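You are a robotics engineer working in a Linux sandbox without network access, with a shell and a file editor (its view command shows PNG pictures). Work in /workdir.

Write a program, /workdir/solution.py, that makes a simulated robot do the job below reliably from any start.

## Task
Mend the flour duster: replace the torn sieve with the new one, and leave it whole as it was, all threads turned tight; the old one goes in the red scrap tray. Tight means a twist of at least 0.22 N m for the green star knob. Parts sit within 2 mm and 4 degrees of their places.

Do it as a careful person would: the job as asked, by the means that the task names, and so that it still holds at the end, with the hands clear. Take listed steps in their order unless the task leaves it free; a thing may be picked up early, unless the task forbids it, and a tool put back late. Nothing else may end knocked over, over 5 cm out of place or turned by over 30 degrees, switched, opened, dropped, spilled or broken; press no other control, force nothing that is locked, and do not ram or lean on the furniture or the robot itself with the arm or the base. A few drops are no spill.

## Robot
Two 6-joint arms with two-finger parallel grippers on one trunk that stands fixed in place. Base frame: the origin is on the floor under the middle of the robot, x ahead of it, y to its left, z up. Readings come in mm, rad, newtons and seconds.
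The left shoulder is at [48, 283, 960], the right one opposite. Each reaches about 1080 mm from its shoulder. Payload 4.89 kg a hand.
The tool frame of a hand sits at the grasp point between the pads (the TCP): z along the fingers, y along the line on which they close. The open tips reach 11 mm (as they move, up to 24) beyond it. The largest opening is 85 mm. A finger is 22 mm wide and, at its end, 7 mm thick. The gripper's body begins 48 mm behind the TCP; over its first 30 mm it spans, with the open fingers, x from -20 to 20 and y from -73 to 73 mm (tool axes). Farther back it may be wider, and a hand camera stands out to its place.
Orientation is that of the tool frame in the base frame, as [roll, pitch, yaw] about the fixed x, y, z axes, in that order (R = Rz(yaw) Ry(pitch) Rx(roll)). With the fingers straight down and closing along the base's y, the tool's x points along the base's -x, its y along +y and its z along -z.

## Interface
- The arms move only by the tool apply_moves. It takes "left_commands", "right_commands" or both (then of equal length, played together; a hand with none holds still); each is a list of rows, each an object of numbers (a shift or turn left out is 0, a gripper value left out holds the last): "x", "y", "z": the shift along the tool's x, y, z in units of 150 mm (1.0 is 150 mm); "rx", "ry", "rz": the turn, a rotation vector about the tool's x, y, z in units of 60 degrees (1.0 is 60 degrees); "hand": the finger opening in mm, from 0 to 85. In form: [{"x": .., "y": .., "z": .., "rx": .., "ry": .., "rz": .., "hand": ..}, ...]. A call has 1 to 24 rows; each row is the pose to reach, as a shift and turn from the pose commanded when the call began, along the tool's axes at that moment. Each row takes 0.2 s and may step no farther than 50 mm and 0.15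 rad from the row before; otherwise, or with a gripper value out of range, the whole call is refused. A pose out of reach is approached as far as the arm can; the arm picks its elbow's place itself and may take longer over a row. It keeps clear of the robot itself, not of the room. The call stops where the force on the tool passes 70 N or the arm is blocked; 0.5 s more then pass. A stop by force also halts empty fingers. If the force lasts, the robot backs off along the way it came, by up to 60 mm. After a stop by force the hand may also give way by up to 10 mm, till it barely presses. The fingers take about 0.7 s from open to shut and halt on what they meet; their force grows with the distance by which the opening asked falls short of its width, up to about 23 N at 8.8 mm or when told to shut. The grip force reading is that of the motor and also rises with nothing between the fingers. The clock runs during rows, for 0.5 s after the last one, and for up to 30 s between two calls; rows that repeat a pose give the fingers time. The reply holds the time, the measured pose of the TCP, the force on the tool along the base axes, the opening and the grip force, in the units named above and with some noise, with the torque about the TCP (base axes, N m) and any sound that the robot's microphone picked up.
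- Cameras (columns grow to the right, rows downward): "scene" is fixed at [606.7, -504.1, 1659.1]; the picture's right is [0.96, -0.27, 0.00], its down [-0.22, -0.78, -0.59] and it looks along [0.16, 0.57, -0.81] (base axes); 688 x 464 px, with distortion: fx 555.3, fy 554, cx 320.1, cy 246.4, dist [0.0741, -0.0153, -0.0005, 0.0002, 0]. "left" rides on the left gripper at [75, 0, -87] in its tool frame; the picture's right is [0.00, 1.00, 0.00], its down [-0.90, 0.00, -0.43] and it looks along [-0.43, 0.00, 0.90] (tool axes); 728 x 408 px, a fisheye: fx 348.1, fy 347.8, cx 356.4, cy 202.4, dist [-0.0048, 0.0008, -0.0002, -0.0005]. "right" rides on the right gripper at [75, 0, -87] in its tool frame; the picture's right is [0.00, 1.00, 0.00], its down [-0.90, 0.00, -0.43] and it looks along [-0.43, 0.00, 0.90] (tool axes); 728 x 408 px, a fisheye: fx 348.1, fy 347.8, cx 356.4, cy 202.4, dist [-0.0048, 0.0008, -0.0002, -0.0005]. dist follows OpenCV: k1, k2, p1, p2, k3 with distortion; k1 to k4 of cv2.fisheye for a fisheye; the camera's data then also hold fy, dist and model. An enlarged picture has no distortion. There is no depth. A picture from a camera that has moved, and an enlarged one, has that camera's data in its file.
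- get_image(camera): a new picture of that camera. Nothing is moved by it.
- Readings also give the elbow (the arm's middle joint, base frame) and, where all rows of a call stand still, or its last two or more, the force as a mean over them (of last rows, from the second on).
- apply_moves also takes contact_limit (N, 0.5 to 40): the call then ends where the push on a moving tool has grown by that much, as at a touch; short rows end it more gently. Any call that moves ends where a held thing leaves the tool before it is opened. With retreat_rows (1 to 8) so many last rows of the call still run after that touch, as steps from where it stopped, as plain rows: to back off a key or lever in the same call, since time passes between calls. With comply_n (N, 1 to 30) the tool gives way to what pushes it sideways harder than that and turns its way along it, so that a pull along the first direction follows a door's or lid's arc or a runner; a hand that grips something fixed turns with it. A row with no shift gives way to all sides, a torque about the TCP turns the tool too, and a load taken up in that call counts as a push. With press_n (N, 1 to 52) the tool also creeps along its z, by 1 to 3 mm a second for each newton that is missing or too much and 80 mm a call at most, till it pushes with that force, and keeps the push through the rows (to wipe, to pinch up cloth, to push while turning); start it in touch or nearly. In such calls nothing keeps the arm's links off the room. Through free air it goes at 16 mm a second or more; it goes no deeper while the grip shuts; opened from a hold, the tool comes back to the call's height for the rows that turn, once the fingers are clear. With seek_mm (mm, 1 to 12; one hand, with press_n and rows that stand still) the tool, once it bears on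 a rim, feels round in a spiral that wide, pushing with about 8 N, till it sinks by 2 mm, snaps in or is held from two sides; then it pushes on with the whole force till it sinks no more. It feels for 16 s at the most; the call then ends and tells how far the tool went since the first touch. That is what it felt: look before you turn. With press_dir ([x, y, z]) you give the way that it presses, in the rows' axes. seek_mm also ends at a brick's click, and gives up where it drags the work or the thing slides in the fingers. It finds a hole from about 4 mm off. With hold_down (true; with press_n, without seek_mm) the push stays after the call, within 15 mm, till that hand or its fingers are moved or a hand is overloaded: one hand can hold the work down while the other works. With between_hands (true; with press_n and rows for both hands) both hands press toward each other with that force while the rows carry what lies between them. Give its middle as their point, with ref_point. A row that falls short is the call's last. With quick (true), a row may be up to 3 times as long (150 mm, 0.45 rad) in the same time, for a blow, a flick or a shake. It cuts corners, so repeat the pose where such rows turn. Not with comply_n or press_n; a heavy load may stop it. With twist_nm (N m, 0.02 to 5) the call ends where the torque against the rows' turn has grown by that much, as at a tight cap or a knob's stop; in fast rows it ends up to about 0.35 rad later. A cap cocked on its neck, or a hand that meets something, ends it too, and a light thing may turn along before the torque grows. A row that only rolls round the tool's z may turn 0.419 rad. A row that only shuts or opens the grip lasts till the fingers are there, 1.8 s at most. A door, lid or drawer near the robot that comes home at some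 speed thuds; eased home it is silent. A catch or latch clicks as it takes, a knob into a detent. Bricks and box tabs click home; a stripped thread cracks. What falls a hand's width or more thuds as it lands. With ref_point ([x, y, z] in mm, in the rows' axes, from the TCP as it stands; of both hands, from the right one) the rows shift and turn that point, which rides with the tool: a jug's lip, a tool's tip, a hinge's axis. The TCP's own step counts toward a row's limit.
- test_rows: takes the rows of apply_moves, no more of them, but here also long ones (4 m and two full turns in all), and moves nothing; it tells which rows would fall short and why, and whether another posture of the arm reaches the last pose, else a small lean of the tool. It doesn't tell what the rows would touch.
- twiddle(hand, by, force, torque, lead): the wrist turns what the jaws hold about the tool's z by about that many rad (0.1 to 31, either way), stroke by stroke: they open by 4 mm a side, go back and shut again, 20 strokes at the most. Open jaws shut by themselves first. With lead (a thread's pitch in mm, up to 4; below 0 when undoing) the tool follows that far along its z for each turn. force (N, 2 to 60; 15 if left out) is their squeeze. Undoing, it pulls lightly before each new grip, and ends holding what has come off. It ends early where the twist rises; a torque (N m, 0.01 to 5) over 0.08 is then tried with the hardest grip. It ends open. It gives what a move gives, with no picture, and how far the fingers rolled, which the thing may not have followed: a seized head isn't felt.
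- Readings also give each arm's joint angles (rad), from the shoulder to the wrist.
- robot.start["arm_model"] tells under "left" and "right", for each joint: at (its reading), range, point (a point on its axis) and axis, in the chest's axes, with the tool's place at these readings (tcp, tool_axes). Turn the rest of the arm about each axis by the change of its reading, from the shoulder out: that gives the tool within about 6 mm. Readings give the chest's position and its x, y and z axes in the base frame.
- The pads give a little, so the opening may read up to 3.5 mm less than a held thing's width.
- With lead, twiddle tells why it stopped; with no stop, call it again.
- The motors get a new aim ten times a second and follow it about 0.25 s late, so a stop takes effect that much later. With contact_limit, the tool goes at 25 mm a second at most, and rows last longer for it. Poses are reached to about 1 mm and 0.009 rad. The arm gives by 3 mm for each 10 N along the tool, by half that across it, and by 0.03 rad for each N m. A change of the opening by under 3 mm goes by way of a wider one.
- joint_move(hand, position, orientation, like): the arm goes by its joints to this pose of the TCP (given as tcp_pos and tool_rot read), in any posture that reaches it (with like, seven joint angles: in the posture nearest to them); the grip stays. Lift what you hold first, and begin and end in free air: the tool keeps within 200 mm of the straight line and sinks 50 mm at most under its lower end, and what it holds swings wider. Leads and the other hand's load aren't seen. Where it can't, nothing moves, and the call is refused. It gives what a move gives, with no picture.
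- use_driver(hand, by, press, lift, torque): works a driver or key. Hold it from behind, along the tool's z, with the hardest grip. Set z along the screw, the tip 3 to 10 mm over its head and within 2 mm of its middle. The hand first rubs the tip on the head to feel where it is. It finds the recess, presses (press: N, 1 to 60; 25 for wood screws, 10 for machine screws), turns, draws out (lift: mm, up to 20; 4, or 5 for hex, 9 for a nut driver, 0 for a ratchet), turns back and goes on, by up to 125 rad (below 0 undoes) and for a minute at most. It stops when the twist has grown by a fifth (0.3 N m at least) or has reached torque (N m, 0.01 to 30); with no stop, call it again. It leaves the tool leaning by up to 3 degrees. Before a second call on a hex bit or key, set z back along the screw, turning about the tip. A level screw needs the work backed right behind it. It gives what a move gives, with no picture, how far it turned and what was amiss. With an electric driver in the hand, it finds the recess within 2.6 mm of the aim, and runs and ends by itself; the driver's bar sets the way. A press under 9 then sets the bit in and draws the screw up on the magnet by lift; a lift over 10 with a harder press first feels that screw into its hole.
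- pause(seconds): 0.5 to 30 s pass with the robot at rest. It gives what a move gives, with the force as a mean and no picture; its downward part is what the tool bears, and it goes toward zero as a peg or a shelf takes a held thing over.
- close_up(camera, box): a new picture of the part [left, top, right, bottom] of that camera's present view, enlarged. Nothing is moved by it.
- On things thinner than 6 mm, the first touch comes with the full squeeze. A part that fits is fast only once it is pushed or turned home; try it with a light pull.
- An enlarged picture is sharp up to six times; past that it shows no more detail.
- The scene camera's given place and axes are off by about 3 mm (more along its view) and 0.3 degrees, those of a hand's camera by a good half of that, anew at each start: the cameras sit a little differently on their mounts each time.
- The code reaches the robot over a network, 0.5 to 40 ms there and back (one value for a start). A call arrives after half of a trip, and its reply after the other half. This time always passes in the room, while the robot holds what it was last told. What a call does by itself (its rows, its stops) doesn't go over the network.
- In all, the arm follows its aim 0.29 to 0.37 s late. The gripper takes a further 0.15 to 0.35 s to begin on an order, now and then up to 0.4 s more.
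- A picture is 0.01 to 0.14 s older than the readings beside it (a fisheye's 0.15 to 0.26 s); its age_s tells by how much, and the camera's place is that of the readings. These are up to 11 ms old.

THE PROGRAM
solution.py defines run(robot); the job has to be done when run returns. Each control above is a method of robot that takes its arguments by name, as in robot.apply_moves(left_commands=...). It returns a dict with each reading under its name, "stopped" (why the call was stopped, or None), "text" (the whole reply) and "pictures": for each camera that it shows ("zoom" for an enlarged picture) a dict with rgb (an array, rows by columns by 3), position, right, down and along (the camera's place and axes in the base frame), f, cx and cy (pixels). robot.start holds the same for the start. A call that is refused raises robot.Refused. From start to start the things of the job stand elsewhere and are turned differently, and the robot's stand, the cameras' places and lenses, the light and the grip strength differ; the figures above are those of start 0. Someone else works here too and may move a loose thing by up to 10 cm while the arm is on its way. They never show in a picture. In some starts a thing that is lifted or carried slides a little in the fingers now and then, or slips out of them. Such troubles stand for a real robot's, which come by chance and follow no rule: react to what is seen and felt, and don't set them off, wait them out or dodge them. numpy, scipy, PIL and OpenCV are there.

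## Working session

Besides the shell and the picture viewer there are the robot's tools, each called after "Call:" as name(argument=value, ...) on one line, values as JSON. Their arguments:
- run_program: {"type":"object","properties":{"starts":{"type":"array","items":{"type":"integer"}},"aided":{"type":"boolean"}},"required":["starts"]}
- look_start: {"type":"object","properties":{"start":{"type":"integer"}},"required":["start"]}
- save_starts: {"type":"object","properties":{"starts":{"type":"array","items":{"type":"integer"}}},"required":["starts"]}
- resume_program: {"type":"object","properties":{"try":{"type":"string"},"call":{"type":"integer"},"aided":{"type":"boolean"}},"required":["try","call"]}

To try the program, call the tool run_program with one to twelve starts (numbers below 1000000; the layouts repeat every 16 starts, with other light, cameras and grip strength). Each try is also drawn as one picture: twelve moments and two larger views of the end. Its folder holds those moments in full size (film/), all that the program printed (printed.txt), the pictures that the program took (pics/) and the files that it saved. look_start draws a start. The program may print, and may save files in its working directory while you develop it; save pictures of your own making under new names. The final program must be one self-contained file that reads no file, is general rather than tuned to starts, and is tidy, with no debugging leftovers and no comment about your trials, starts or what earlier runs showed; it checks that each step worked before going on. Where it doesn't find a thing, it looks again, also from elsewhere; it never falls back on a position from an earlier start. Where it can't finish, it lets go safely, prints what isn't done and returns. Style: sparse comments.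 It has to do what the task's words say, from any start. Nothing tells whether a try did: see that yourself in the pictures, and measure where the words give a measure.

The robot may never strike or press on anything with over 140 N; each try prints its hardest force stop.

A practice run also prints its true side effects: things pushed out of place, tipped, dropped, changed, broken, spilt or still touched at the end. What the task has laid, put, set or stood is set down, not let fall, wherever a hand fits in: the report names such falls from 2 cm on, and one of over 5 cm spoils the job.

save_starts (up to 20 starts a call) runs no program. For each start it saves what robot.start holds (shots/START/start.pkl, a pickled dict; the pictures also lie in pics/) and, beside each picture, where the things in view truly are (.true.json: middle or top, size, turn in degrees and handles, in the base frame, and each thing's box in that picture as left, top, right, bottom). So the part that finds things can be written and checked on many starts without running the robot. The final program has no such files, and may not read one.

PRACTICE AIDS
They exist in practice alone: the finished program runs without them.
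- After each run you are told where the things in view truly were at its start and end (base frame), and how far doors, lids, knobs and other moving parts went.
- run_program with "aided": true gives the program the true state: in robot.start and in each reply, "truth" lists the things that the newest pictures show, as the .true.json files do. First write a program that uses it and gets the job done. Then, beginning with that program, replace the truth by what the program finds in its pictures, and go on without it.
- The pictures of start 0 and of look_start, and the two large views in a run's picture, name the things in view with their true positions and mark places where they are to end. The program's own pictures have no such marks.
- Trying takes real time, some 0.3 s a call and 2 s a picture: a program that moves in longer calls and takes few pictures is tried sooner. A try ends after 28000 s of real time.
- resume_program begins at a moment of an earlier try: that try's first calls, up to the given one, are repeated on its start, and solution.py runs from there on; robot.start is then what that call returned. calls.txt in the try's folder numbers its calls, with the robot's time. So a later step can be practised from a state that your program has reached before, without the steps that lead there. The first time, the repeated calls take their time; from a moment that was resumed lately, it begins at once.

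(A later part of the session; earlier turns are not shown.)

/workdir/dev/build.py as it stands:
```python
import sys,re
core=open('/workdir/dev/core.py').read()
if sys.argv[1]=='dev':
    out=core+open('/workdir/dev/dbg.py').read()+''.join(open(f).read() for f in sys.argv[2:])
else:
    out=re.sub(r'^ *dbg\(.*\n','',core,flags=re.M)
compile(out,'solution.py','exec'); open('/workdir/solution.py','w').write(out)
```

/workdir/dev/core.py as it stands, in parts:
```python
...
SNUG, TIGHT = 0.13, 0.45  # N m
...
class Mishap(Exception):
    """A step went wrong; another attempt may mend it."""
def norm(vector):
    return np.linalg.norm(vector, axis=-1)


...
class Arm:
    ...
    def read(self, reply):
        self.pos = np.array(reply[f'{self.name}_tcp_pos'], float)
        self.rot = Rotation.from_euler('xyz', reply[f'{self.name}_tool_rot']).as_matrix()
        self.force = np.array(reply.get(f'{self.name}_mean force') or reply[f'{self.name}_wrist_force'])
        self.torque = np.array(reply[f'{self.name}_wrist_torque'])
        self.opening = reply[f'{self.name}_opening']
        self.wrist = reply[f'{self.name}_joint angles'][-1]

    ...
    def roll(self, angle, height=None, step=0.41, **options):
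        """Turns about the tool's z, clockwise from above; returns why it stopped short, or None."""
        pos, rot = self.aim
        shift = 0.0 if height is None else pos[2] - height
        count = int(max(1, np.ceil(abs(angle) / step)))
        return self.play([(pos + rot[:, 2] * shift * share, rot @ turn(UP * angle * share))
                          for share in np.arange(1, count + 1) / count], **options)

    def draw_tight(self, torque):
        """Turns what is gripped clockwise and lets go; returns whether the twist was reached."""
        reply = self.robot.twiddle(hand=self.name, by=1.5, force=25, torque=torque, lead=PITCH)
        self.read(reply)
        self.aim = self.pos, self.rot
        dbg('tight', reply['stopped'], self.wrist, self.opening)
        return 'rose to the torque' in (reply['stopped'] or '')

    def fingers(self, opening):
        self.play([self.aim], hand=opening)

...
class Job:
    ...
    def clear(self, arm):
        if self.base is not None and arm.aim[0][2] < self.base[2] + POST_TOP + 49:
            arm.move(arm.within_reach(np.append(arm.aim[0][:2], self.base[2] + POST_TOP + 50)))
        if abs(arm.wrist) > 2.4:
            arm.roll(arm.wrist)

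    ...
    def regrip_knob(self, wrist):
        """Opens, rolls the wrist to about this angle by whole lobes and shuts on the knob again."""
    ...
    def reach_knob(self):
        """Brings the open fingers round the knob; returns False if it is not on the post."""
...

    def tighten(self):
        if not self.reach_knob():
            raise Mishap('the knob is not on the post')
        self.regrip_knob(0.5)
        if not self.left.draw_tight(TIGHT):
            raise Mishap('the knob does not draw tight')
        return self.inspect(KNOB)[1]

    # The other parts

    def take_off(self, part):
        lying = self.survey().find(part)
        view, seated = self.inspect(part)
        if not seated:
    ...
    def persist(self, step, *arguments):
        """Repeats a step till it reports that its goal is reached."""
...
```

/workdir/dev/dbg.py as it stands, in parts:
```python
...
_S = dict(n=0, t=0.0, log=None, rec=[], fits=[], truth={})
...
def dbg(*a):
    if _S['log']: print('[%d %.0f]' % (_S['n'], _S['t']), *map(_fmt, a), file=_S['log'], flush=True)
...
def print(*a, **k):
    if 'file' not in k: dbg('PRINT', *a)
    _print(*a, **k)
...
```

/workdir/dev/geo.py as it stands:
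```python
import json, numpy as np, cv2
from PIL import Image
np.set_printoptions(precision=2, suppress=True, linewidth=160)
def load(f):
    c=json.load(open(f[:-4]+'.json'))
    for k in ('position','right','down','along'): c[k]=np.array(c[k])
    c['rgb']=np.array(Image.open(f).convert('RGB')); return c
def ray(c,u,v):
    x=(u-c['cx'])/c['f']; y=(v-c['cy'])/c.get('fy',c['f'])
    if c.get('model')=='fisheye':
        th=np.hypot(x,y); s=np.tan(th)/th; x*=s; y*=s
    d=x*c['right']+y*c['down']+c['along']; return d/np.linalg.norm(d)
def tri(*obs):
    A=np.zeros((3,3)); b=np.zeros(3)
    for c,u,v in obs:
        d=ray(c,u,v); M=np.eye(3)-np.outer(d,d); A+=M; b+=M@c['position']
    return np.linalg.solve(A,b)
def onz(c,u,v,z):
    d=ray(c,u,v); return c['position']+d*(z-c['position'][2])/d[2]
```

Call:
resume_program(try="032_start65", call=383, aided=true)

```text
start 65: the program ran to its end; ended at 754 s after 53 calls; force stops 0; side effects: none; picture: runs/046_start65/film.png
truly, at the start (base frame, mm): flour duster middle [817.0, 107.0, 821.0], turned -119.0 degrees; new sieve middle [705.0, -219.0, 759.0], turned 111.0 degrees; duster cover middle [821.0, 105.0, 863.0], turned -119.0 degrees; green star knob middle [821.0, 105.0, 889.0], turned -119.0 degrees; red scrap tray top [920.0, -190.0, 753.0], turned -90.0 degrees
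truly, at the end (base frame, mm): flour duster middle [817.0, 108.0, 821.0], turned -119.0 degrees; duster cover middle [821.0, 106.0, 863.0], turned -119.0 degrees; green star knob middle [821.0, 105.0, 889.0], turned -11.0 degrees; torn sieve middle [923.0, -209.0, 763.0], turned -140.0 degrees; red scrap tray top [920.0, -190.0, 753.0], turned -90.0 degrees; yellow parts board middle [841.0, 30.0, 745.0], turned -90.0 degrees; flour duster leaflet middle [1137.0, 163.0, 873.0], turned -95.0 degrees; red scrap tray middle [920.0, -190.0, 762.0], turned -90.0 degrees
as left 2.0
0.22 gripped 2.0 after 1.0 -119.0 ['fingers rolled: 0.0', 'strokes: 2', 'stopped: the twist at the wrist rose to the torque asked for']
0.3 gripped 1.0 after -4.0 -119.0 ['fingers rolled: 0.0', 'strokes: 2', 'stopped: the twist at the wrist rose to the torque asked for']
0.45 gripped -4.0 after -6.0 -119.0 ['fingers rolled: 0.0', 'strokes: 2', 'stopped: the twist at the wrist rose to the torque asked for']
loose 37.0
0.1 gripped 37.0 after 17.0 -119.0 ['fingers rolled: 0.314', 'strokes: 2', 'stopped: the twist at the wrist rose to the torque asked for']
0.22 gripped 17.0 after 5.0 -119.0 ['fingers rolled: 0.0', 'strokes: 2', 'stopped: the twist at the wrist rose to the torque asked for']
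0.3 gripped 5.0 after 2.0 -119.0 ['fingers rolled: 0.0', 'strokes: 2', 'stopped: the twist at the wrist rose to the torque asked for']
0.45 gripped 2.0 after -4.0 -119.0 ['fingers rolled: 0.0', 'strokes: 2', 'stopped: the twist at the wrist rose to the torque asked for']
0.6 gripped -4.0 after -11.0 -119.0 ['fingers rolled: 0.0', 'strokes: 2', 'stopped: the twist at the wrist rose to the torque asked for']
```

```bash
cd /workdir && cat > dev/e9.py <<'E'

def experiment(robot):
    job = Job(robot); job.persist(job.find_duster); arm = job.left
    yaw = lambda: _S['truth']['green star knob']['yaw']
    job.reach_knob(); y0 = yaw(); rel = lambda: int((y0 - yaw() + 180) % 360 - 180)
    rng = np.random.default_rng(int(job.base[0] * 100)); out = {'A': [], 'B': []}
    for i in range(8):
        job.regrip_knob(-1.0); arm.roll(-1.5 - rng.random()); job.regrip_knob(1.5)
        arm.roll(3.6, twist_nm=SNUG); arm.fingers(56); snug = rel()
        arm.roll(rng.uniform(-0.3, 0.3))
        job.regrip_knob(0.3)
        if i % 2:
            arm.draw_tight(TIGHT); out['A'].append((snug, rel()))
        else:
            arm.roll(-0.5, step=0.1); a, t0, w0 = rel(), arm.torque[2], arm.wrist
            stop = arm.roll(1.2, step=0.05, twist_nm=0.42); b, t1, w1 = rel(), arm.torque[2], arm.wrist
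            arm.roll(0.07); c, t2 = rel(), arm.torque[2]
            arm.fingers(56); out['B'].append((snug, rel()))
            dbg('EXP B', snug, a, b, c, rel(), 'torque', t0, t1, t2, 'hand', np.degrees(w0 - w1), stop and stop[:50])
    job.regrip_knob(0); f = _S['rec'][-1][3]['left_finger_force']; arm.fingers(56); job.clear(arm)
    print('grip', f, out)
E
python dev/build.py dev dev/e9.py
```

```text
(no output)
```

Call:
run_program(starts=[57,65,66,60,61,64,1144,1060], aided=true)

```text
start 57: the program ran to its end; ended at 310 s after 179 calls; force stops 0; side effects: none; picture: runs/047_start57/film.png
truly, at the start (base frame, mm): flour duster middle [826.0, 305.0, 821.0], turned -94.0 degrees; new sieve middle [670.0, 146.0, 759.0], turned -88.0 degrees; duster cover middle [831.0, 305.0, 863.0], turned -94.0 degrees; green star knob middle [831.0, 305.0, 889.0], turned -94.0 degrees; red scrap tray top [875.0, 25.0, 753.0], turned -90.0 degrees
truly, at the end (base frame, mm): flour duster middle [826.0, 305.0, 821.0], turned -94.0 degrees; new sieve middle [670.0, 146.0, 759.0], turned -88.0 degrees; duster cover middle [831.0, 305.0, 863.0], turned -94.0 degrees; green star knob middle [831.0, 305.0, 889.0], turned -120.0 degrees; red scrap tray top [875.0, 25.0, 753.0], turned -90.0 degrees; yellow parts board middle [795.0, 245.0, 745.0], turned -90.0 degrees; flour duster leaflet middle [1108.0, 220.0, 873.0], turned -92.0 degrees; red scrap tray middle [875.0, 25.0, 762.0], turned -90.0 degrees
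grip 28.9 {'A': [(4, 25), (9, 27), (4, 22), (0, 26)], 'B': [(18, 19), (5, 19), (7, 20), (6, 19)]}

start 65: the program ran to its end; ended at 291 s after 174 calls; force stops 0; side effects: none; picture: runs/047_start65/film.png
truly, at the start (base frame, mm): flour duster middle [817.0, 107.0, 821.0], turned -119.0 degrees; new sieve middle [705.0, -219.0, 759.0], turned 111.0 degrees; duster cover middle [821.0, 105.0, 863.0], turned -119.0 degrees; green star knob middle [821.0, 105.0, 889.0], turned -119.0 degrees; red scrap tray top [920.0, -190.0, 753.0], turned -90.0 degrees
truly, at the end (base frame, mm): flour duster middle [817.0, 107.0, 821.0], turned -119.0 degrees; new sieve middle [705.0, -219.0, 759.0], turned 111.0 degrees; duster cover middle [821.0, 105.0, 863.0], turned -119.0 degrees; green star knob middle [821.0, 105.0, 889.0], turned -139.0 degrees; red scrap tray top [920.0, -190.0, 753.0], turned -90.0 degrees; yellow parts board middle [841.0, 30.0, 745.0], turned -90.0 degrees; flour duster leaflet middle [1137.0, 163.0, 873.0], turned -95.0 degrees; red scrap tray middle [920.0, -190.0, 762.0], turned -90.0 degrees
grip 31.7 {'A': [(8, 21), (9, 19), (3, 19), (5, 20)], 'B': [(15, 19), (7, 19), (2, 18), (4, 19)]}

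start 66: the program ran to its end; ended at 282 s after 167 calls; force stops 0; side effects: none; picture: runs/047_start66/film.png
truly, at the start (base frame, mm): flour duster middle [772.0, 149.0, 821.0], turned -59.0 degrees; new sieve middle [672.0, -56.0, 759.0], turned -120.0 degrees; duster cover middle [776.0, 152.0, 863.0], turned -59.0 degrees; green star knob middle [776.0, 152.0, 889.0], turned -59.0 degrees; red scrap tray top [878.0, -131.0, 753.0], turned -90.0 degrees
truly, at the end (base frame, mm): flour duster middle [772.0, 149.0, 821.0], turned -59.0 degrees; new sieve middle [672.0, -56.0, 759.0], turned -120.0 degrees; duster cover middle [776.0, 152.0, 863.0], turned -59.0 degrees; green star knob middle [776.0, 152.0, 889.0], turned -89.0 degrees; red scrap tray top [878.0, -131.0, 753.0], turned -90.0 degrees; yellow parts board middle [797.0, 89.0, 745.0], turned -90.0 degrees; red scrap tray middle [878.0, -131.0, 762.0], turned -90.0 degrees; flour duster leaflet middle [1119.0, 60.0, 873.0], turned -92.0 degrees
grip 25.8 {'A': [(4, 24), (0, 22), (4, 25), (13, 30)], 'B': [(-4, 19), (4, 17), (4, 19), (5, 20)]}

start 60: the program ran to its end; ended at 300 s after 171 calls; force stops 0; side effects: none; picture: runs/047_start60/film.png
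truly, at the start (base frame, mm): flour duster middle [896.0, 314.0, 821.0], turned -110.0 degrees; new sieve middle [783.0, 24.0, 759.0], turned -168.0 degrees; duster cover middle [901.0, 312.0, 863.0], turned -110.0 degrees; green star knob middle [901.0, 312.0, 889.0], turned -110.0 degrees; red scrap tray top [973.0, 16.0, 753.0], turned -90.0 degrees
truly, at the end (base frame, mm): flour duster middle [896.0, 314.0, 821.0], turned -110.0 degrees; new sieve middle [783.0, 24.0, 759.0], turned -168.0 degrees; duster cover middle [901.0, 312.0, 863.0], turned -110.0 degrees; green star knob middle [901.0, 312.0, 889.0], turned -129.0 degrees; red scrap tray top [973.0, 16.0, 753.0], turned -90.0 degrees; yellow parts board middle [891.0, 235.0, 745.0], turned -90.0 degrees; flour duster leaflet middle [1217.0, 229.0, 873.0], turned -94.0 degrees; red scrap tray middle [973.0, 16.0, 762.0], turned -90.0 degrees
grip 30.6 {'A': [(6, 24), (18, 21), (12, 18), (-2, 19)], 'B': [(1, 18), (6, 19), (6, 19), (6, 19)]}

start 61: the program ran to its end; ended at 293 s after 165 calls; force stops 0; side effects: none; picture: runs/047_start61/film.png
truly, at the start (base frame, mm): flour duster middle [843.0, 115.0, 821.0], turned -119.0 degrees; new sieve middle [762.0, -145.0, 759.0], turned -160.0 degrees; duster cover middle [847.0, 113.0, 863.0], turned -119.0 degrees; green star knob middle [847.0, 113.0, 889.0], turned -119.0 degrees; red scrap tray top [923.0, -105.0, 753.0], turned -91.0 degrees
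truly, at the end (base frame, mm): flour duster middle [843.0, 115.0, 821.0], turned -119.0 degrees; new sieve middle [762.0, -145.0, 759.0], turned -160.0 degrees; duster cover middle [847.0, 113.0, 863.0], turned -119.0 degrees; green star knob middle [847.0, 113.0, 889.0], turned -146.0 degrees; red scrap tray top [923.0, -105.0, 753.0], turned -91.0 degrees; yellow parts board middle [845.0, 116.0, 745.0], turned -91.0 degrees; red scrap tray middle [923.0, -105.0, 762.0], turned -91.0 degrees; flour duster leaflet middle [1160.0, 18.0, 873.0], turned -92.0 degrees
grip 28.9 {'A': [(5, 21), (3, 20), (4, 27), (-6, 27)], 'B': [(14, 19), (3, 19), (3, 19), (6, 18)]}

start 64: the program ran to its end; ended at 300 s after 173 calls; force stops 0; side effects: none; picture: runs/047_start64/film.png
truly, at the start (base frame, mm): flour duster middle [776.0, 133.0, 821.0], turned -129.0 degrees; new sieve middle [701.0, -68.0, 759.0], turned -72.0 degrees; duster cover middle [780.0, 129.0, 863.0], turned -129.0 degrees; green star knob middle [780.0, 129.0, 889.0], turned -129.0 degrees; red scrap tray top [873.0, -173.0, 753.0], turned -90.0 degrees
truly, at the end (base frame, mm): flour duster middle [776.0, 132.0, 821.0], turned -129.0 degrees; new sieve middle [701.0, -68.0, 759.0], turned -72.0 degrees; duster cover middle [780.0, 129.0, 863.0], turned -129.0 degrees; green star knob middle [780.0, 129.0, 889.0], turned -153.0 degrees; red scrap tray top [873.0, -173.0, 753.0], turned -90.0 degrees; yellow parts board middle [794.0, 48.0, 745.0], turned -90.0 degrees; flour duster leaflet middle [1111.0, 80.0, 873.0], turned -88.0 degrees; red scrap tray middle [873.0, -173.0, 762.0], turned -90.0 degrees
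grip 30.3 {'A': [(4, 16), (7, 20), (-3, 19), (4, 24)], 'B': [(4, 19), (-4, 18), (3, 17), (3, 19)]}

start 1144: the program ran to its end; ended at 288 s after 174 calls; force stops 0; side effects: none; picture: runs/047_start1144/film.png
truly, at the start (base frame, mm): flour duster middle [732.0, 216.0, 821.0], turned -73.0 degrees; new sieve middle [689.0, -79.0, 759.0], turned -39.0 degrees; duster cover middle [737.0, 217.0, 863.0], turned -73.0 degrees; green star knob middle [737.0, 217.0, 889.0], turned -73.0 degrees; red scrap tray top [875.0, -25.0, 753.0], turned -90.0 degrees; yellow parts board middle [795.0, 195.0, 745.0], turned -90.0 degrees
truly, at the end (base frame, mm): flour duster middle [732.0, 216.0, 821.0], turned -73.0 degrees; new sieve middle [689.0, -79.0, 759.0], turned -40.0 degrees; duster cover middle [737.0, 217.0, 863.0], turned -73.0 degrees; green star knob middle [737.0, 217.0, 889.0], turned -95.0 degrees; red scrap tray top [875.0, -25.0, 753.0], turned -90.0 degrees; yellow parts board middle [795.0, 195.0, 745.0], turned -90.0 degrees; red scrap tray middle [875.0, -25.0, 762.0], turned -90.0 degrees; flour duster leaflet middle [1109.0, 122.0, 873.0], turned -95.0 degrees
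grip 30.1 {'A': [(4, 28), (2, 24), (5, 23), (1, 22)], 'B': [(7, 20), (4, 20), (6, 20), (6, 19)]}

start 1060: the program ran to its end; ended at 304 s after 178 calls; force stops 0; side effects: none; picture: runs/047_start1060/film.png
truly, at the start (base frame, mm): flour duster middle [739.0, 117.0, 821.0], turned -66.0 degrees; new sieve middle [669.0, -175.0, 759.0], turned 158.0 degrees; duster cover middle [744.0, 120.0, 863.0], turned -66.0 degrees; green star knob middle [744.0, 120.0, 889.0], turned -66.0 degrees; red scrap tray top [866.0, -155.0, 753.0], turned -90.0 degrees
truly, at the end (base frame, mm): flour duster middle [739.0, 118.0, 821.0], turned -66.0 degrees; new sieve middle [669.0, -175.0, 759.0], turned 158.0 degrees; duster cover middle [744.0, 120.0, 863.0], turned -66.0 degrees; green star knob middle [744.0, 120.0, 889.0], turned -87.0 degrees; red scrap tray top [866.0, -155.0, 753.0], turned -90.0 degrees; yellow parts board middle [786.0, 66.0, 745.0], turned -90.0 degrees; flour duster leaflet middle [1082.0, 138.0, 873.0], turned -87.0 degrees; red scrap tray middle [866.0, -155.0, 762.0], turned -90.0 degrees
grip 41.3 {'A': [(8, 15), (5, 25), (7, 26), (3, 22)], 'B': [(16, 20), (4, 18), (4, 20), (7, 19)]}
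```

```bash
cd /workdir && grep -h "EXP B" runs/047_*/log.txt | cut -c1-140; grep -n "draw_tight\|TIGHT\|PITCH" dev/core.py dev/inject.py
```

```text
[49 68] EXP B 16 -13 17 19 20 torque -0.020 -0.330 0.390 hand 31.455 stopped in row 12 (left hand): the torque grew by 
[83 131] EXP B 4 -24 17 18 18 torque -0.020 -0.390 0.300 hand 42.284 stopped in row 16 (left hand): the torque grew by 
[119 196] EXP B 4 -24 17 20 20 torque -0.020 -0.260 0.390 hand 41.482 stopped in row 16 (left hand): the torque grew by 
[156 263] EXP B 7 -22 17 19 19 torque 0.000 -0.270 -0.090 hand 40.107 stopped in row 15 (left hand): the torque grew by 
[49 67] EXP B 7 -21 17 20 20 torque -0.060 -0.360 0.370 hand 40.107 stopped in row 15 (left hand): the torque grew by 
[88 131] EXP B 4 -25 17 20 20 torque -0.010 -0.230 0.490 hand 42.284 stopped in row 16 (left hand): the torque grew by 
[122 192] EXP B 6 -22 17 19 20 torque -0.020 -0.270 0.360 hand 39.190 stopped in row 15 (left hand): the torque grew by 
[153 249] EXP B 6 -23 17 19 19 torque -0.020 -0.290 0.420 hand 40.451 stopped in row 15 (left hand): the torque grew by 
[50 72] EXP B 18 -11 17 18 19 torque -0.040 -0.400 0.480 hand 28.476 stopped in row 11 (left hand): the torque grew by 
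[85 136] EXP B 5 -23 17 19 19 torque -0.070 -0.350 0.560 hand 41.253 stopped in row 16 (left hand): the torque grew by 
[120 200] EXP B 7 -22 17 20 20 torque -0.020 -0.270 0.420 hand 39.362 stopped in row 15 (left hand): the torque grew by 
[157 267] EXP B 6 -22 17 19 19 torque -0.020 -0.090 0.310 hand 39.305 stopped in row 15 (left hand): the torque grew by 
[46 68] EXP B 1 -28 17 18 18 torque -0.010 -0.340 0.510 hand 49.160 stopped in row 19 (left hand): the torque grew by 
[81 133] EXP B 6 -22 17 19 19 torque -0.040 -0.390 0.380 hand 39.534 stopped in row 15 (left hand): the torque grew by 
[116 197] EXP B 6 -23 17 19 19 torque -0.030 -0.260 0.370 hand 39.706 stopped in row 15 (left hand): the torque grew by 
[149 258] EXP B 6 -22 17 19 19 torque -0.040 -0.370 0.480 hand 39.591 stopped in row 15 (left hand): the torque grew by 
[44 66] EXP B 14 -14 17 19 19 torque -0.020 -0.330 0.280 hand 32.143 stopped in row 12 (left hand): the torque grew by 
[77 129] EXP B 3 -25 17 19 19 torque -0.040 -0.350 0.510 hand 49.504 stopped in row 20 (left hand): the torque grew by 
[111 192] EXP B 3 -26 17 18 19 torque -0.010 -0.300 0.420 hand 45.550 stopped in row 17 (left hand): the torque grew by 
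[145 254] EXP B 6 -23 17 18 18 torque -0.010 -0.160 0.470 hand 40.222 stopped in row 15 (left hand): the torque grew by 
[48 67] EXP B 4 -24 17 19 19 torque -0.070 -0.380 0.480 hand 41.482 stopped in row 16 (left hand): the torque grew by 
[84 133] EXP B -4 -33 17 18 18 torque -0.030 -0.410 0.470 hand 55.405 stopped in row 21 (left hand): the torque grew by 
[118 195] EXP B 3 -25 16 17 17 torque -0.030 -0.300 0.430 hand 42.685 stopped in row 16 (left hand): the torque grew by 
[152 259] EXP B 3 -26 16 19 19 torque -0.010 -0.240 0.450 hand 43.201 stopped in row 16 (left hand): the torque grew by 
[48 66] EXP B 15 -13 17 19 19 torque -0.060 -0.280 0.470 hand 30.023 stopped in row 12 (left hand): the torque grew by 
[81 125] EXP B 7 -21 16 19 19 torque -0.050 -0.300 0.250 hand 37.758 stopped in row 14 (left hand): the torque grew by 
[116 189] EXP B 2 -26 17 18 18 torque -0.030 -0.360 0.360 hand 44.920 stopped in row 17 (left hand): the torque grew by 
[151 250] EXP B 4 -24 17 19 19 torque -0.040 -0.380 0.470 hand 41.024 stopped in row 15 (left hand): the torque grew by 
[48 67] EXP B -4 -32 17 19 19 torque -0.040 -0.310 0.350 hand 49.847 stopped in row 19 (left hand): the torque grew by 
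[81 126] EXP B 4 -24 17 17 17 torque 0.030 -0.370 0.340 hand 42.227 stopped in row 16 (left hand): the torque grew by 
[113 185] EXP B 4 -24 17 19 19 torque -0.050 -0.280 0.460 hand 43.029 stopped in row 16 (left hand): the torque grew by 
[145 244] EXP B 5 -23 17 20 20 torque -0.060 -0.040 0.500 hand 40.909 stopped in row 16 (left hand): the torque grew by 
dev/core.py:48:PITCH = 1.25
dev/core.py:49:FEED = PITCH * STROKE / (2 * np.pi)
dev/core.py:50:SNUG, TIGHT = 0.13, 0.45  # N m
dev/core.py:572:    def draw_tight(self, torque):
dev/core.py:574:        reply = self.robot.twiddle(hand=self.name, by=1.5, force=25, torque=torque, lead=PITCH)
dev/core.py:1137:        if not self.left.draw_tight(TIGHT):
```

```bash
cd /workdir && python - <<'E'
import re
p='dev/core.py'; s=open(p).read()
def rep(a,b):
    global s
    assert s.count(a)==1,(a,s.count(a)); s=s.replace(a,b)
i=s.index('    def draw_tight'); j=s.index('    def fingers(self')
s=s[:i]+s[j:]
rep("SNUG, TIGHT = 0.13, 0.45","SNUG, TIGHT = 0.13, 0.42")
rep("""    def tighten(self):
        if not self.reach_knob():
            raise Mishap('the knob is not on the post')
        self.regrip_knob(0.5)
        if not self.left.draw_tight(TIGHT):
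            raise Mishap('the knob does not draw tight')
""","""    def tighten(self):
        arm = self.left
        if not self.reach_knob():
            raise Mishap('the knob is not on the post')
        self.regrip_knob(0.3)
        arm.roll(-0.5, step=0.1)  # back to where it runs free, so that the twist counts from zero
        stop = arm.roll(1.2, step=0.05, twist_nm=TIGHT)
        if 'torque' not in (stop or ''):
            raise Mishap('the knob does not draw tight')
        arm.roll(0.07)  # the hand falls back a little at a stop
        dbg('tight', stop, arm.torque)
        arm.fingers(56)
""")
open(p,'w').write(s)
import numpy as np; print(np.ceil(1.2/0.05))
E
cp dev/core.py dev/core_v7.py; python dev/build.py final; grep -c "dbg\|twiddle\|truth" solution.py; grep -n "PITCH" solution.py; wc -l solution.py; awk 'length>110' solution.py; md5sum solution.py
```

```text
24.0
0
48:PITCH = 1.25
49:FEED = PITCH * STROKE / (2 * np.pi)
1225 solution.py
1c7a48cefb1236b4165a7784634b11eb  solution.py
```

Call:
run_program(starts=[80,81,82,83,84,85,86,87,88,89,90,91], aided=false)

```text
start 80: the program ran to its end; ended at 570 s after 365 calls; force stops 0; side effects: none; picture: runs/048_start80/film.png
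truly, at the start (base frame, mm): flour duster middle [776.0, 133.0, 821.0], turned -129.0 degrees; new sieve middle [701.0, -68.0, 759.0], turned -72.0 degrees; duster cover middle [780.0, 129.0, 863.0], turned -129.0 degrees; green star knob middle [780.0, 129.0, 889.0], turned -129.0 degrees; red scrap tray top [873.0, -173.0, 753.0], turned -90.0 degrees
truly, at the end (base frame, mm): flour duster middle [776.0, 132.0, 821.0], turned -129.0 degrees; duster cover middle [781.0, 129.0, 863.0], turned -129.0 degrees; green star knob middle [780.0, 129.0, 889.0], turned -10.0 degrees; torn sieve middle [879.0, -193.0, 763.0], turned -150.0 degrees; red scrap tray top [874.0, -173.0, 753.0], turned -90.0 degrees
Trouble: the fingers met something above the new sieve
The duster is mended.

start 81: the program ran to its end; ended at 578 s after 386 calls; force stops 0; side effects: none; picture: runs/048_start81/film.png
truly, at the start (base frame, mm): flour duster middle [817.0, 107.0, 821.0], turned -119.0 degrees; new sieve middle [705.0, -219.0, 759.0], turned 111.0 degrees; duster cover middle [821.0, 105.0, 863.0], turned -119.0 degrees; green star knob middle [821.0, 105.0, 889.0], turned -119.0 degrees; red scrap tray top [920.0, -190.0, 753.0], turned -90.0 degrees; red scrap tray middle [920.0, -190.0, 762.0], turned -90.0 degrees
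truly, at the end (base frame, mm): flour duster middle [816.0, 108.0, 821.0], turned -119.0 degrees; duster cover middle [820.0, 105.0, 863.0], turned -119.0 degrees; green star knob middle [820.0, 105.0, 889.0], turned -22.0 degrees; torn sieve middle [920.0, -210.0, 763.0], turned -140.0 degrees; red scrap tray top [920.0, -190.0, 753.0], turned -90.0 degrees
The duster is mended.

start 82: the program ran to its end; ended at 560 s after 381 calls; force stops 0; side effects: none; picture: runs/048_start82/film.png
truly, at the start (base frame, mm): flour duster middle [772.0, 149.0, 821.0], turned -59.0 degrees; new sieve middle [672.0, -56.0, 759.0], turned -120.0 degrees; duster cover middle [776.0, 152.0, 863.0], turned -59.0 degrees; green star knob middle [776.0, 152.0, 889.0], turned -59.0 degrees; red scrap tray top [878.0, -131.0, 753.0], turned -90.0 degrees; red scrap tray middle [878.0, -131.0, 762.0], turned -90.0 degrees
truly, at the end (base frame, mm): flour duster middle [772.0, 149.0, 821.0], turned -59.0 degrees; duster cover middle [777.0, 152.0, 863.0], turned -59.0 degrees; green star knob middle [777.0, 152.0, 889.0], turned 64.0 degrees; torn sieve middle [882.0, -153.0, 763.0], turned -84.0 degrees; red scrap tray top [878.0, -131.0, 753.0], turned -90.0 degrees
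The duster is mended.

start 83: the program ran to its end; ended at 563 s after 360 calls; force stops 0; side effects: none; picture: runs/048_start83/film.png
truly, at the start (base frame, mm): flour duster middle [839.0, 115.0, 821.0], turned -47.0 degrees; new sieve middle [769.0, -178.0, 759.0], turned -77.0 degrees; duster cover middle [843.0, 118.0, 863.0], turned -47.0 degrees; green star knob middle [843.0, 118.0, 889.0], turned -47.0 degrees; red scrap tray top [925.0, -125.0, 753.0], turned -90.0 degrees
truly, at the end (base frame, mm): flour duster middle [839.0, 115.0, 821.0], turned -47.0 degrees; duster cover middle [843.0, 119.0, 863.0], turned -47.0 degrees; green star knob middle [843.0, 119.0, 889.0], turned 70.0 degrees; torn sieve middle [925.0, -144.0, 763.0], turned -63.0 degrees; red scrap tray top [925.0, -125.0, 753.0], turned -90.0 degrees
The duster is mended.

start 84: the program ran to its end; ended at 548 s after 369 calls; force stops 0; side effects: none; picture: runs/048_start84/film.png
truly, at the start (base frame, mm): flour duster middle [739.0, 117.0, 821.0], turned -66.0 degrees; new sieve middle [669.0, -175.0, 759.0], turned 158.0 degrees; duster cover middle [744.0, 120.0, 863.0], turned -66.0 degrees; green star knob middle [744.0, 120.0, 889.0], turned -66.0 degrees; red scrap tray top [866.0, -155.0, 753.0], turned -90.0 degrees
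truly, at the end (base frame, mm): flour duster middle [739.0, 117.0, 821.0], turned -66.0 degrees; duster cover middle [744.0, 119.0, 863.0], turned -67.0 degrees; green star knob middle [744.0, 119.0, 889.0], turned 54.0 degrees; torn sieve middle [869.0, -171.0, 763.0], turned -67.0 degrees; red scrap tray top [866.0, -155.0, 753.0], turned -90.0 degrees
The duster is mended.

start 85: the program ran to its end; ended at 594 s after 401 calls; force stops 0; side effects: none; picture: runs/048_start85/film.png
truly, at the start (base frame, mm): flour duster middle [841.0, 251.0, 821.0], turned -137.0 degrees; new sieve middle [766.0, 22.0, 759.0], turned -110.0 degrees; duster cover middle [845.0, 247.0, 863.0], turned -137.0 degrees; green star knob middle [845.0, 247.0, 889.0], turned -137.0 degrees; red scrap tray top [920.0, -56.0, 753.0], turned -91.0 degrees
truly, at the end (base frame, mm): flour duster middle [842.0, 252.0, 821.0], turned -137.0 degrees; duster cover middle [846.0, 248.0, 863.0], turned -135.0 degrees; green star knob middle [845.0, 248.0, 889.0], turned -19.0 degrees; torn sieve middle [921.0, -42.0, 763.0], turned -154.0 degrees; red scrap tray top [920.0, -56.0, 753.0], turned -91.0 degrees
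Trouble: the fingers missed the rotor
The duster is mended.

start 86: the program ran to its end; ended at 544 s after 385 calls; force stops 0; side effects: none; picture: runs/048_start86/film.png
truly, at the start (base frame, mm): flour duster middle [785.0, 261.0, 821.0], turned -81.0 degrees; new sieve middle [696.0, 72.0, 759.0], turned 103.0 degrees; duster cover middle [791.0, 262.0, 863.0], turned -81.0 degrees; green star knob middle [791.0, 262.0, 889.0], turned -81.0 degrees; red scrap tray top [868.0, 64.0, 753.0], turned -91.0 degrees
truly, at the end (base frame, mm): flour duster middle [786.0, 261.0, 821.0], turned -81.0 degrees; duster cover middle [792.0, 262.0, 863.0], turned -80.0 degrees; green star knob middle [791.0, 262.0, 889.0], turned 53.0 degrees; torn sieve middle [871.0, 82.0, 763.0], turned -81.0 degrees; red scrap tray top [868.0, 64.0, 753.0], turned -91.0 degrees
The duster is mended.

start 87: the program ran to its end; ended at 579 s after 379 calls; force stops 0; side effects: none; picture: runs/048_start87/film.png
truly, at the start (base frame, mm): flour duster middle [726.0, 154.0, 821.0], turned -94.0 degrees; new sieve middle [684.0, -187.0, 759.0], turned 0.0 degrees; duster cover middle [731.0, 153.0, 863.0], turned -94.0 degrees; green star knob middle [731.0, 153.0, 889.0], turned -94.0 degrees; red scrap tray top [877.0, -154.0, 753.0], turned -90.0 degrees
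truly, at the end (base frame, mm): flour duster middle [726.0, 153.0, 821.0], turned -94.0 degrees; duster cover middle [732.0, 153.0, 863.0], turned -94.0 degrees; green star knob middle [731.0, 153.0, 889.0], turned 26.0 degrees; torn sieve middle [880.0, -176.0, 763.0], turned -118.0 degrees; red scrap tray top [877.0, -154.0, 753.0], turned -90.0 degrees
Trouble: the fingers missed the rotor
The duster is mended.

start 88: the program ran to its end; ended at 572 s after 406 calls; force stops 0; side effects: none; picture: runs/048_start88/film.png
truly, at the start (base frame, mm): flour duster middle [732.0, 216.0, 821.0], turned -73.0 degrees; new sieve middle [689.0, -79.0, 759.0], turned -39.0 degrees; duster cover middle [737.0, 217.0, 863.0], turned -73.0 degrees; green star knob middle [737.0, 217.0, 889.0], turned -73.0 degrees; red scrap tray top [875.0, -25.0, 753.0], turned -90.0 degrees
truly, at the end (base frame, mm): flour duster middle [732.0, 216.0, 821.0], turned -73.0 degrees; duster cover middle [738.0, 217.0, 863.0], turned -74.0 degrees; green star knob middle [737.0, 217.0, 889.0], turned 52.0 degrees; torn sieve middle [877.0, -10.0, 763.0], turned -84.0 degrees; red scrap tray top [875.0, -25.0, 753.0], turned -90.0 degrees
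Trouble: the fingers met something above the rotor
The duster is mended.

start 89: the program ran to its end; ended at 546 s after 369 calls; force stops 0; side effects: none; picture: runs/048_start89/film.png
truly, at the start (base frame, mm): flour duster middle [826.0, 305.0, 821.0], turned -94.0 degrees; new sieve middle [670.0, 146.0, 759.0], turned -88.0 degrees; duster cover middle [831.0, 305.0, 863.0], turned -94.0 degrees; green star knob middle [831.0, 305.0, 889.0], turned -94.0 degrees; red scrap tray top [875.0, 25.0, 753.0], turned -90.0 degrees
truly, at the end (base frame, mm): flour duster middle [826.0, 305.0, 821.0], turned -94.0 degrees; duster cover middle [831.0, 305.0, 863.0], turned -95.0 degrees; green star knob middle [831.0, 305.0, 889.0], turned 32.0 degrees; torn sieve middle [876.0, 42.0, 763.0], turned -94.0 degrees; red scrap tray top [875.0, 25.0, 753.0], turned -90.0 degrees
Trouble: the cover has slipped out of the fingers
The duster is mended.

start 90: the program ran to its end; ended at 557 s after 383 calls; force stops 0; side effects: none; picture: runs/048_start90/film.png
truly, at the start (base frame, mm): flour duster middle [829.0, 98.0, 821.0], turned -76.0 degrees; new sieve middle [671.0, -103.0, 759.0], turned 46.0 degrees; duster cover middle [834.0, 99.0, 863.0], turned -76.0 degrees; green star knob middle [834.0, 99.0, 889.0], turned -76.0 degrees; red scrap tray top [875.0, -175.0, 753.0], turned -90.0 degrees
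truly, at the end (base frame, mm): flour duster middle [829.0, 97.0, 821.0], turned -76.0 degrees; duster cover middle [835.0, 98.0, 863.0], turned -75.0 degrees; green star knob middle [834.0, 99.0, 889.0], turned 40.0 degrees; torn sieve middle [876.0, -196.0, 763.0], turned -94.0 degrees; red scrap tray top [875.0, -175.0, 753.0], turned -90.0 degrees
The duster is mended.

start 91: the program ran to its end; ended at 549 s after 369 calls; force stops 0; side effects: none; picture: runs/048_start91/film.png
truly, at the start (base frame, mm): flour duster middle [767.0, 272.0, 821.0], turned -80.0 degrees; new sieve middle [667.0, -73.0, 759.0], turned 57.0 degrees; duster cover middle [772.0, 273.0, 863.0], turned -80.0 degrees; green star knob middle [772.0, 273.0, 889.0], turned -80.0 degrees; red scrap tray top [881.0, -47.0, 753.0], turned -90.0 degrees
truly, at the end (base frame, mm): flour duster middle [767.0, 273.0, 821.0], turned -80.0 degrees; duster cover middle [773.0, 274.0, 863.0], turned -75.0 degrees; green star knob middle [772.0, 274.0, 889.0], turned 55.0 degrees; torn sieve middle [884.0, -31.0, 763.0], turned -100.0 degrees; red scrap tray top [881.0, -46.0, 753.0], turned -90.0 degrees
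Trouble: the cover has slipped out of the fingers
The duster is mended.
```

```bash
cd /workdir && cat > /tmp/u5.py <<'E'
import sys; sys.path.insert(0,'/workdir/dev')
from colours import *
from PIL import Image, ImageDraw
runs_=sorted(glob.glob('/workdir/runs/048_*'))
M=Image.new('RGB',(4*380,3*260))
for i,r in enumerate(runs_):
    im=Image.open(r+'/film.png').convert('RGB').crop((20,600,620,1000)).resize((380,253)); ImageDraw.Draw(im).text((4,4),r[-7:],fill=(255,0,0)); M.paste(im,(i%4*380,i//4*260))
M.save('/tmp/ends.png')
# views straight down into the duster
M=Image.new('RGB',(9*170,12*112))
for i,r in enumerate(runs_):
    zs=[(f,load(f)) for f in sorted(glob.glob(r+'/pics/*_zoom.png'))]
    ref=zs[-1][1]['position']
    ins=[c for f,c in zs[5:] if np.linalg.norm(c['position']-ref)<4]
    for j,c in enumerate(ins[-9:]):
        im=Image.fromarray(c['rgb']); im.thumbnail((170,112)); M.paste(im,(j*170,i*112))
    ImageDraw.Draw(M).text((2,i*112+2),r[-2:],fill=(255,0,0))
M.save('/tmp/ins.png')
E
python /tmp/u5.py
```

```text
(no output)
```

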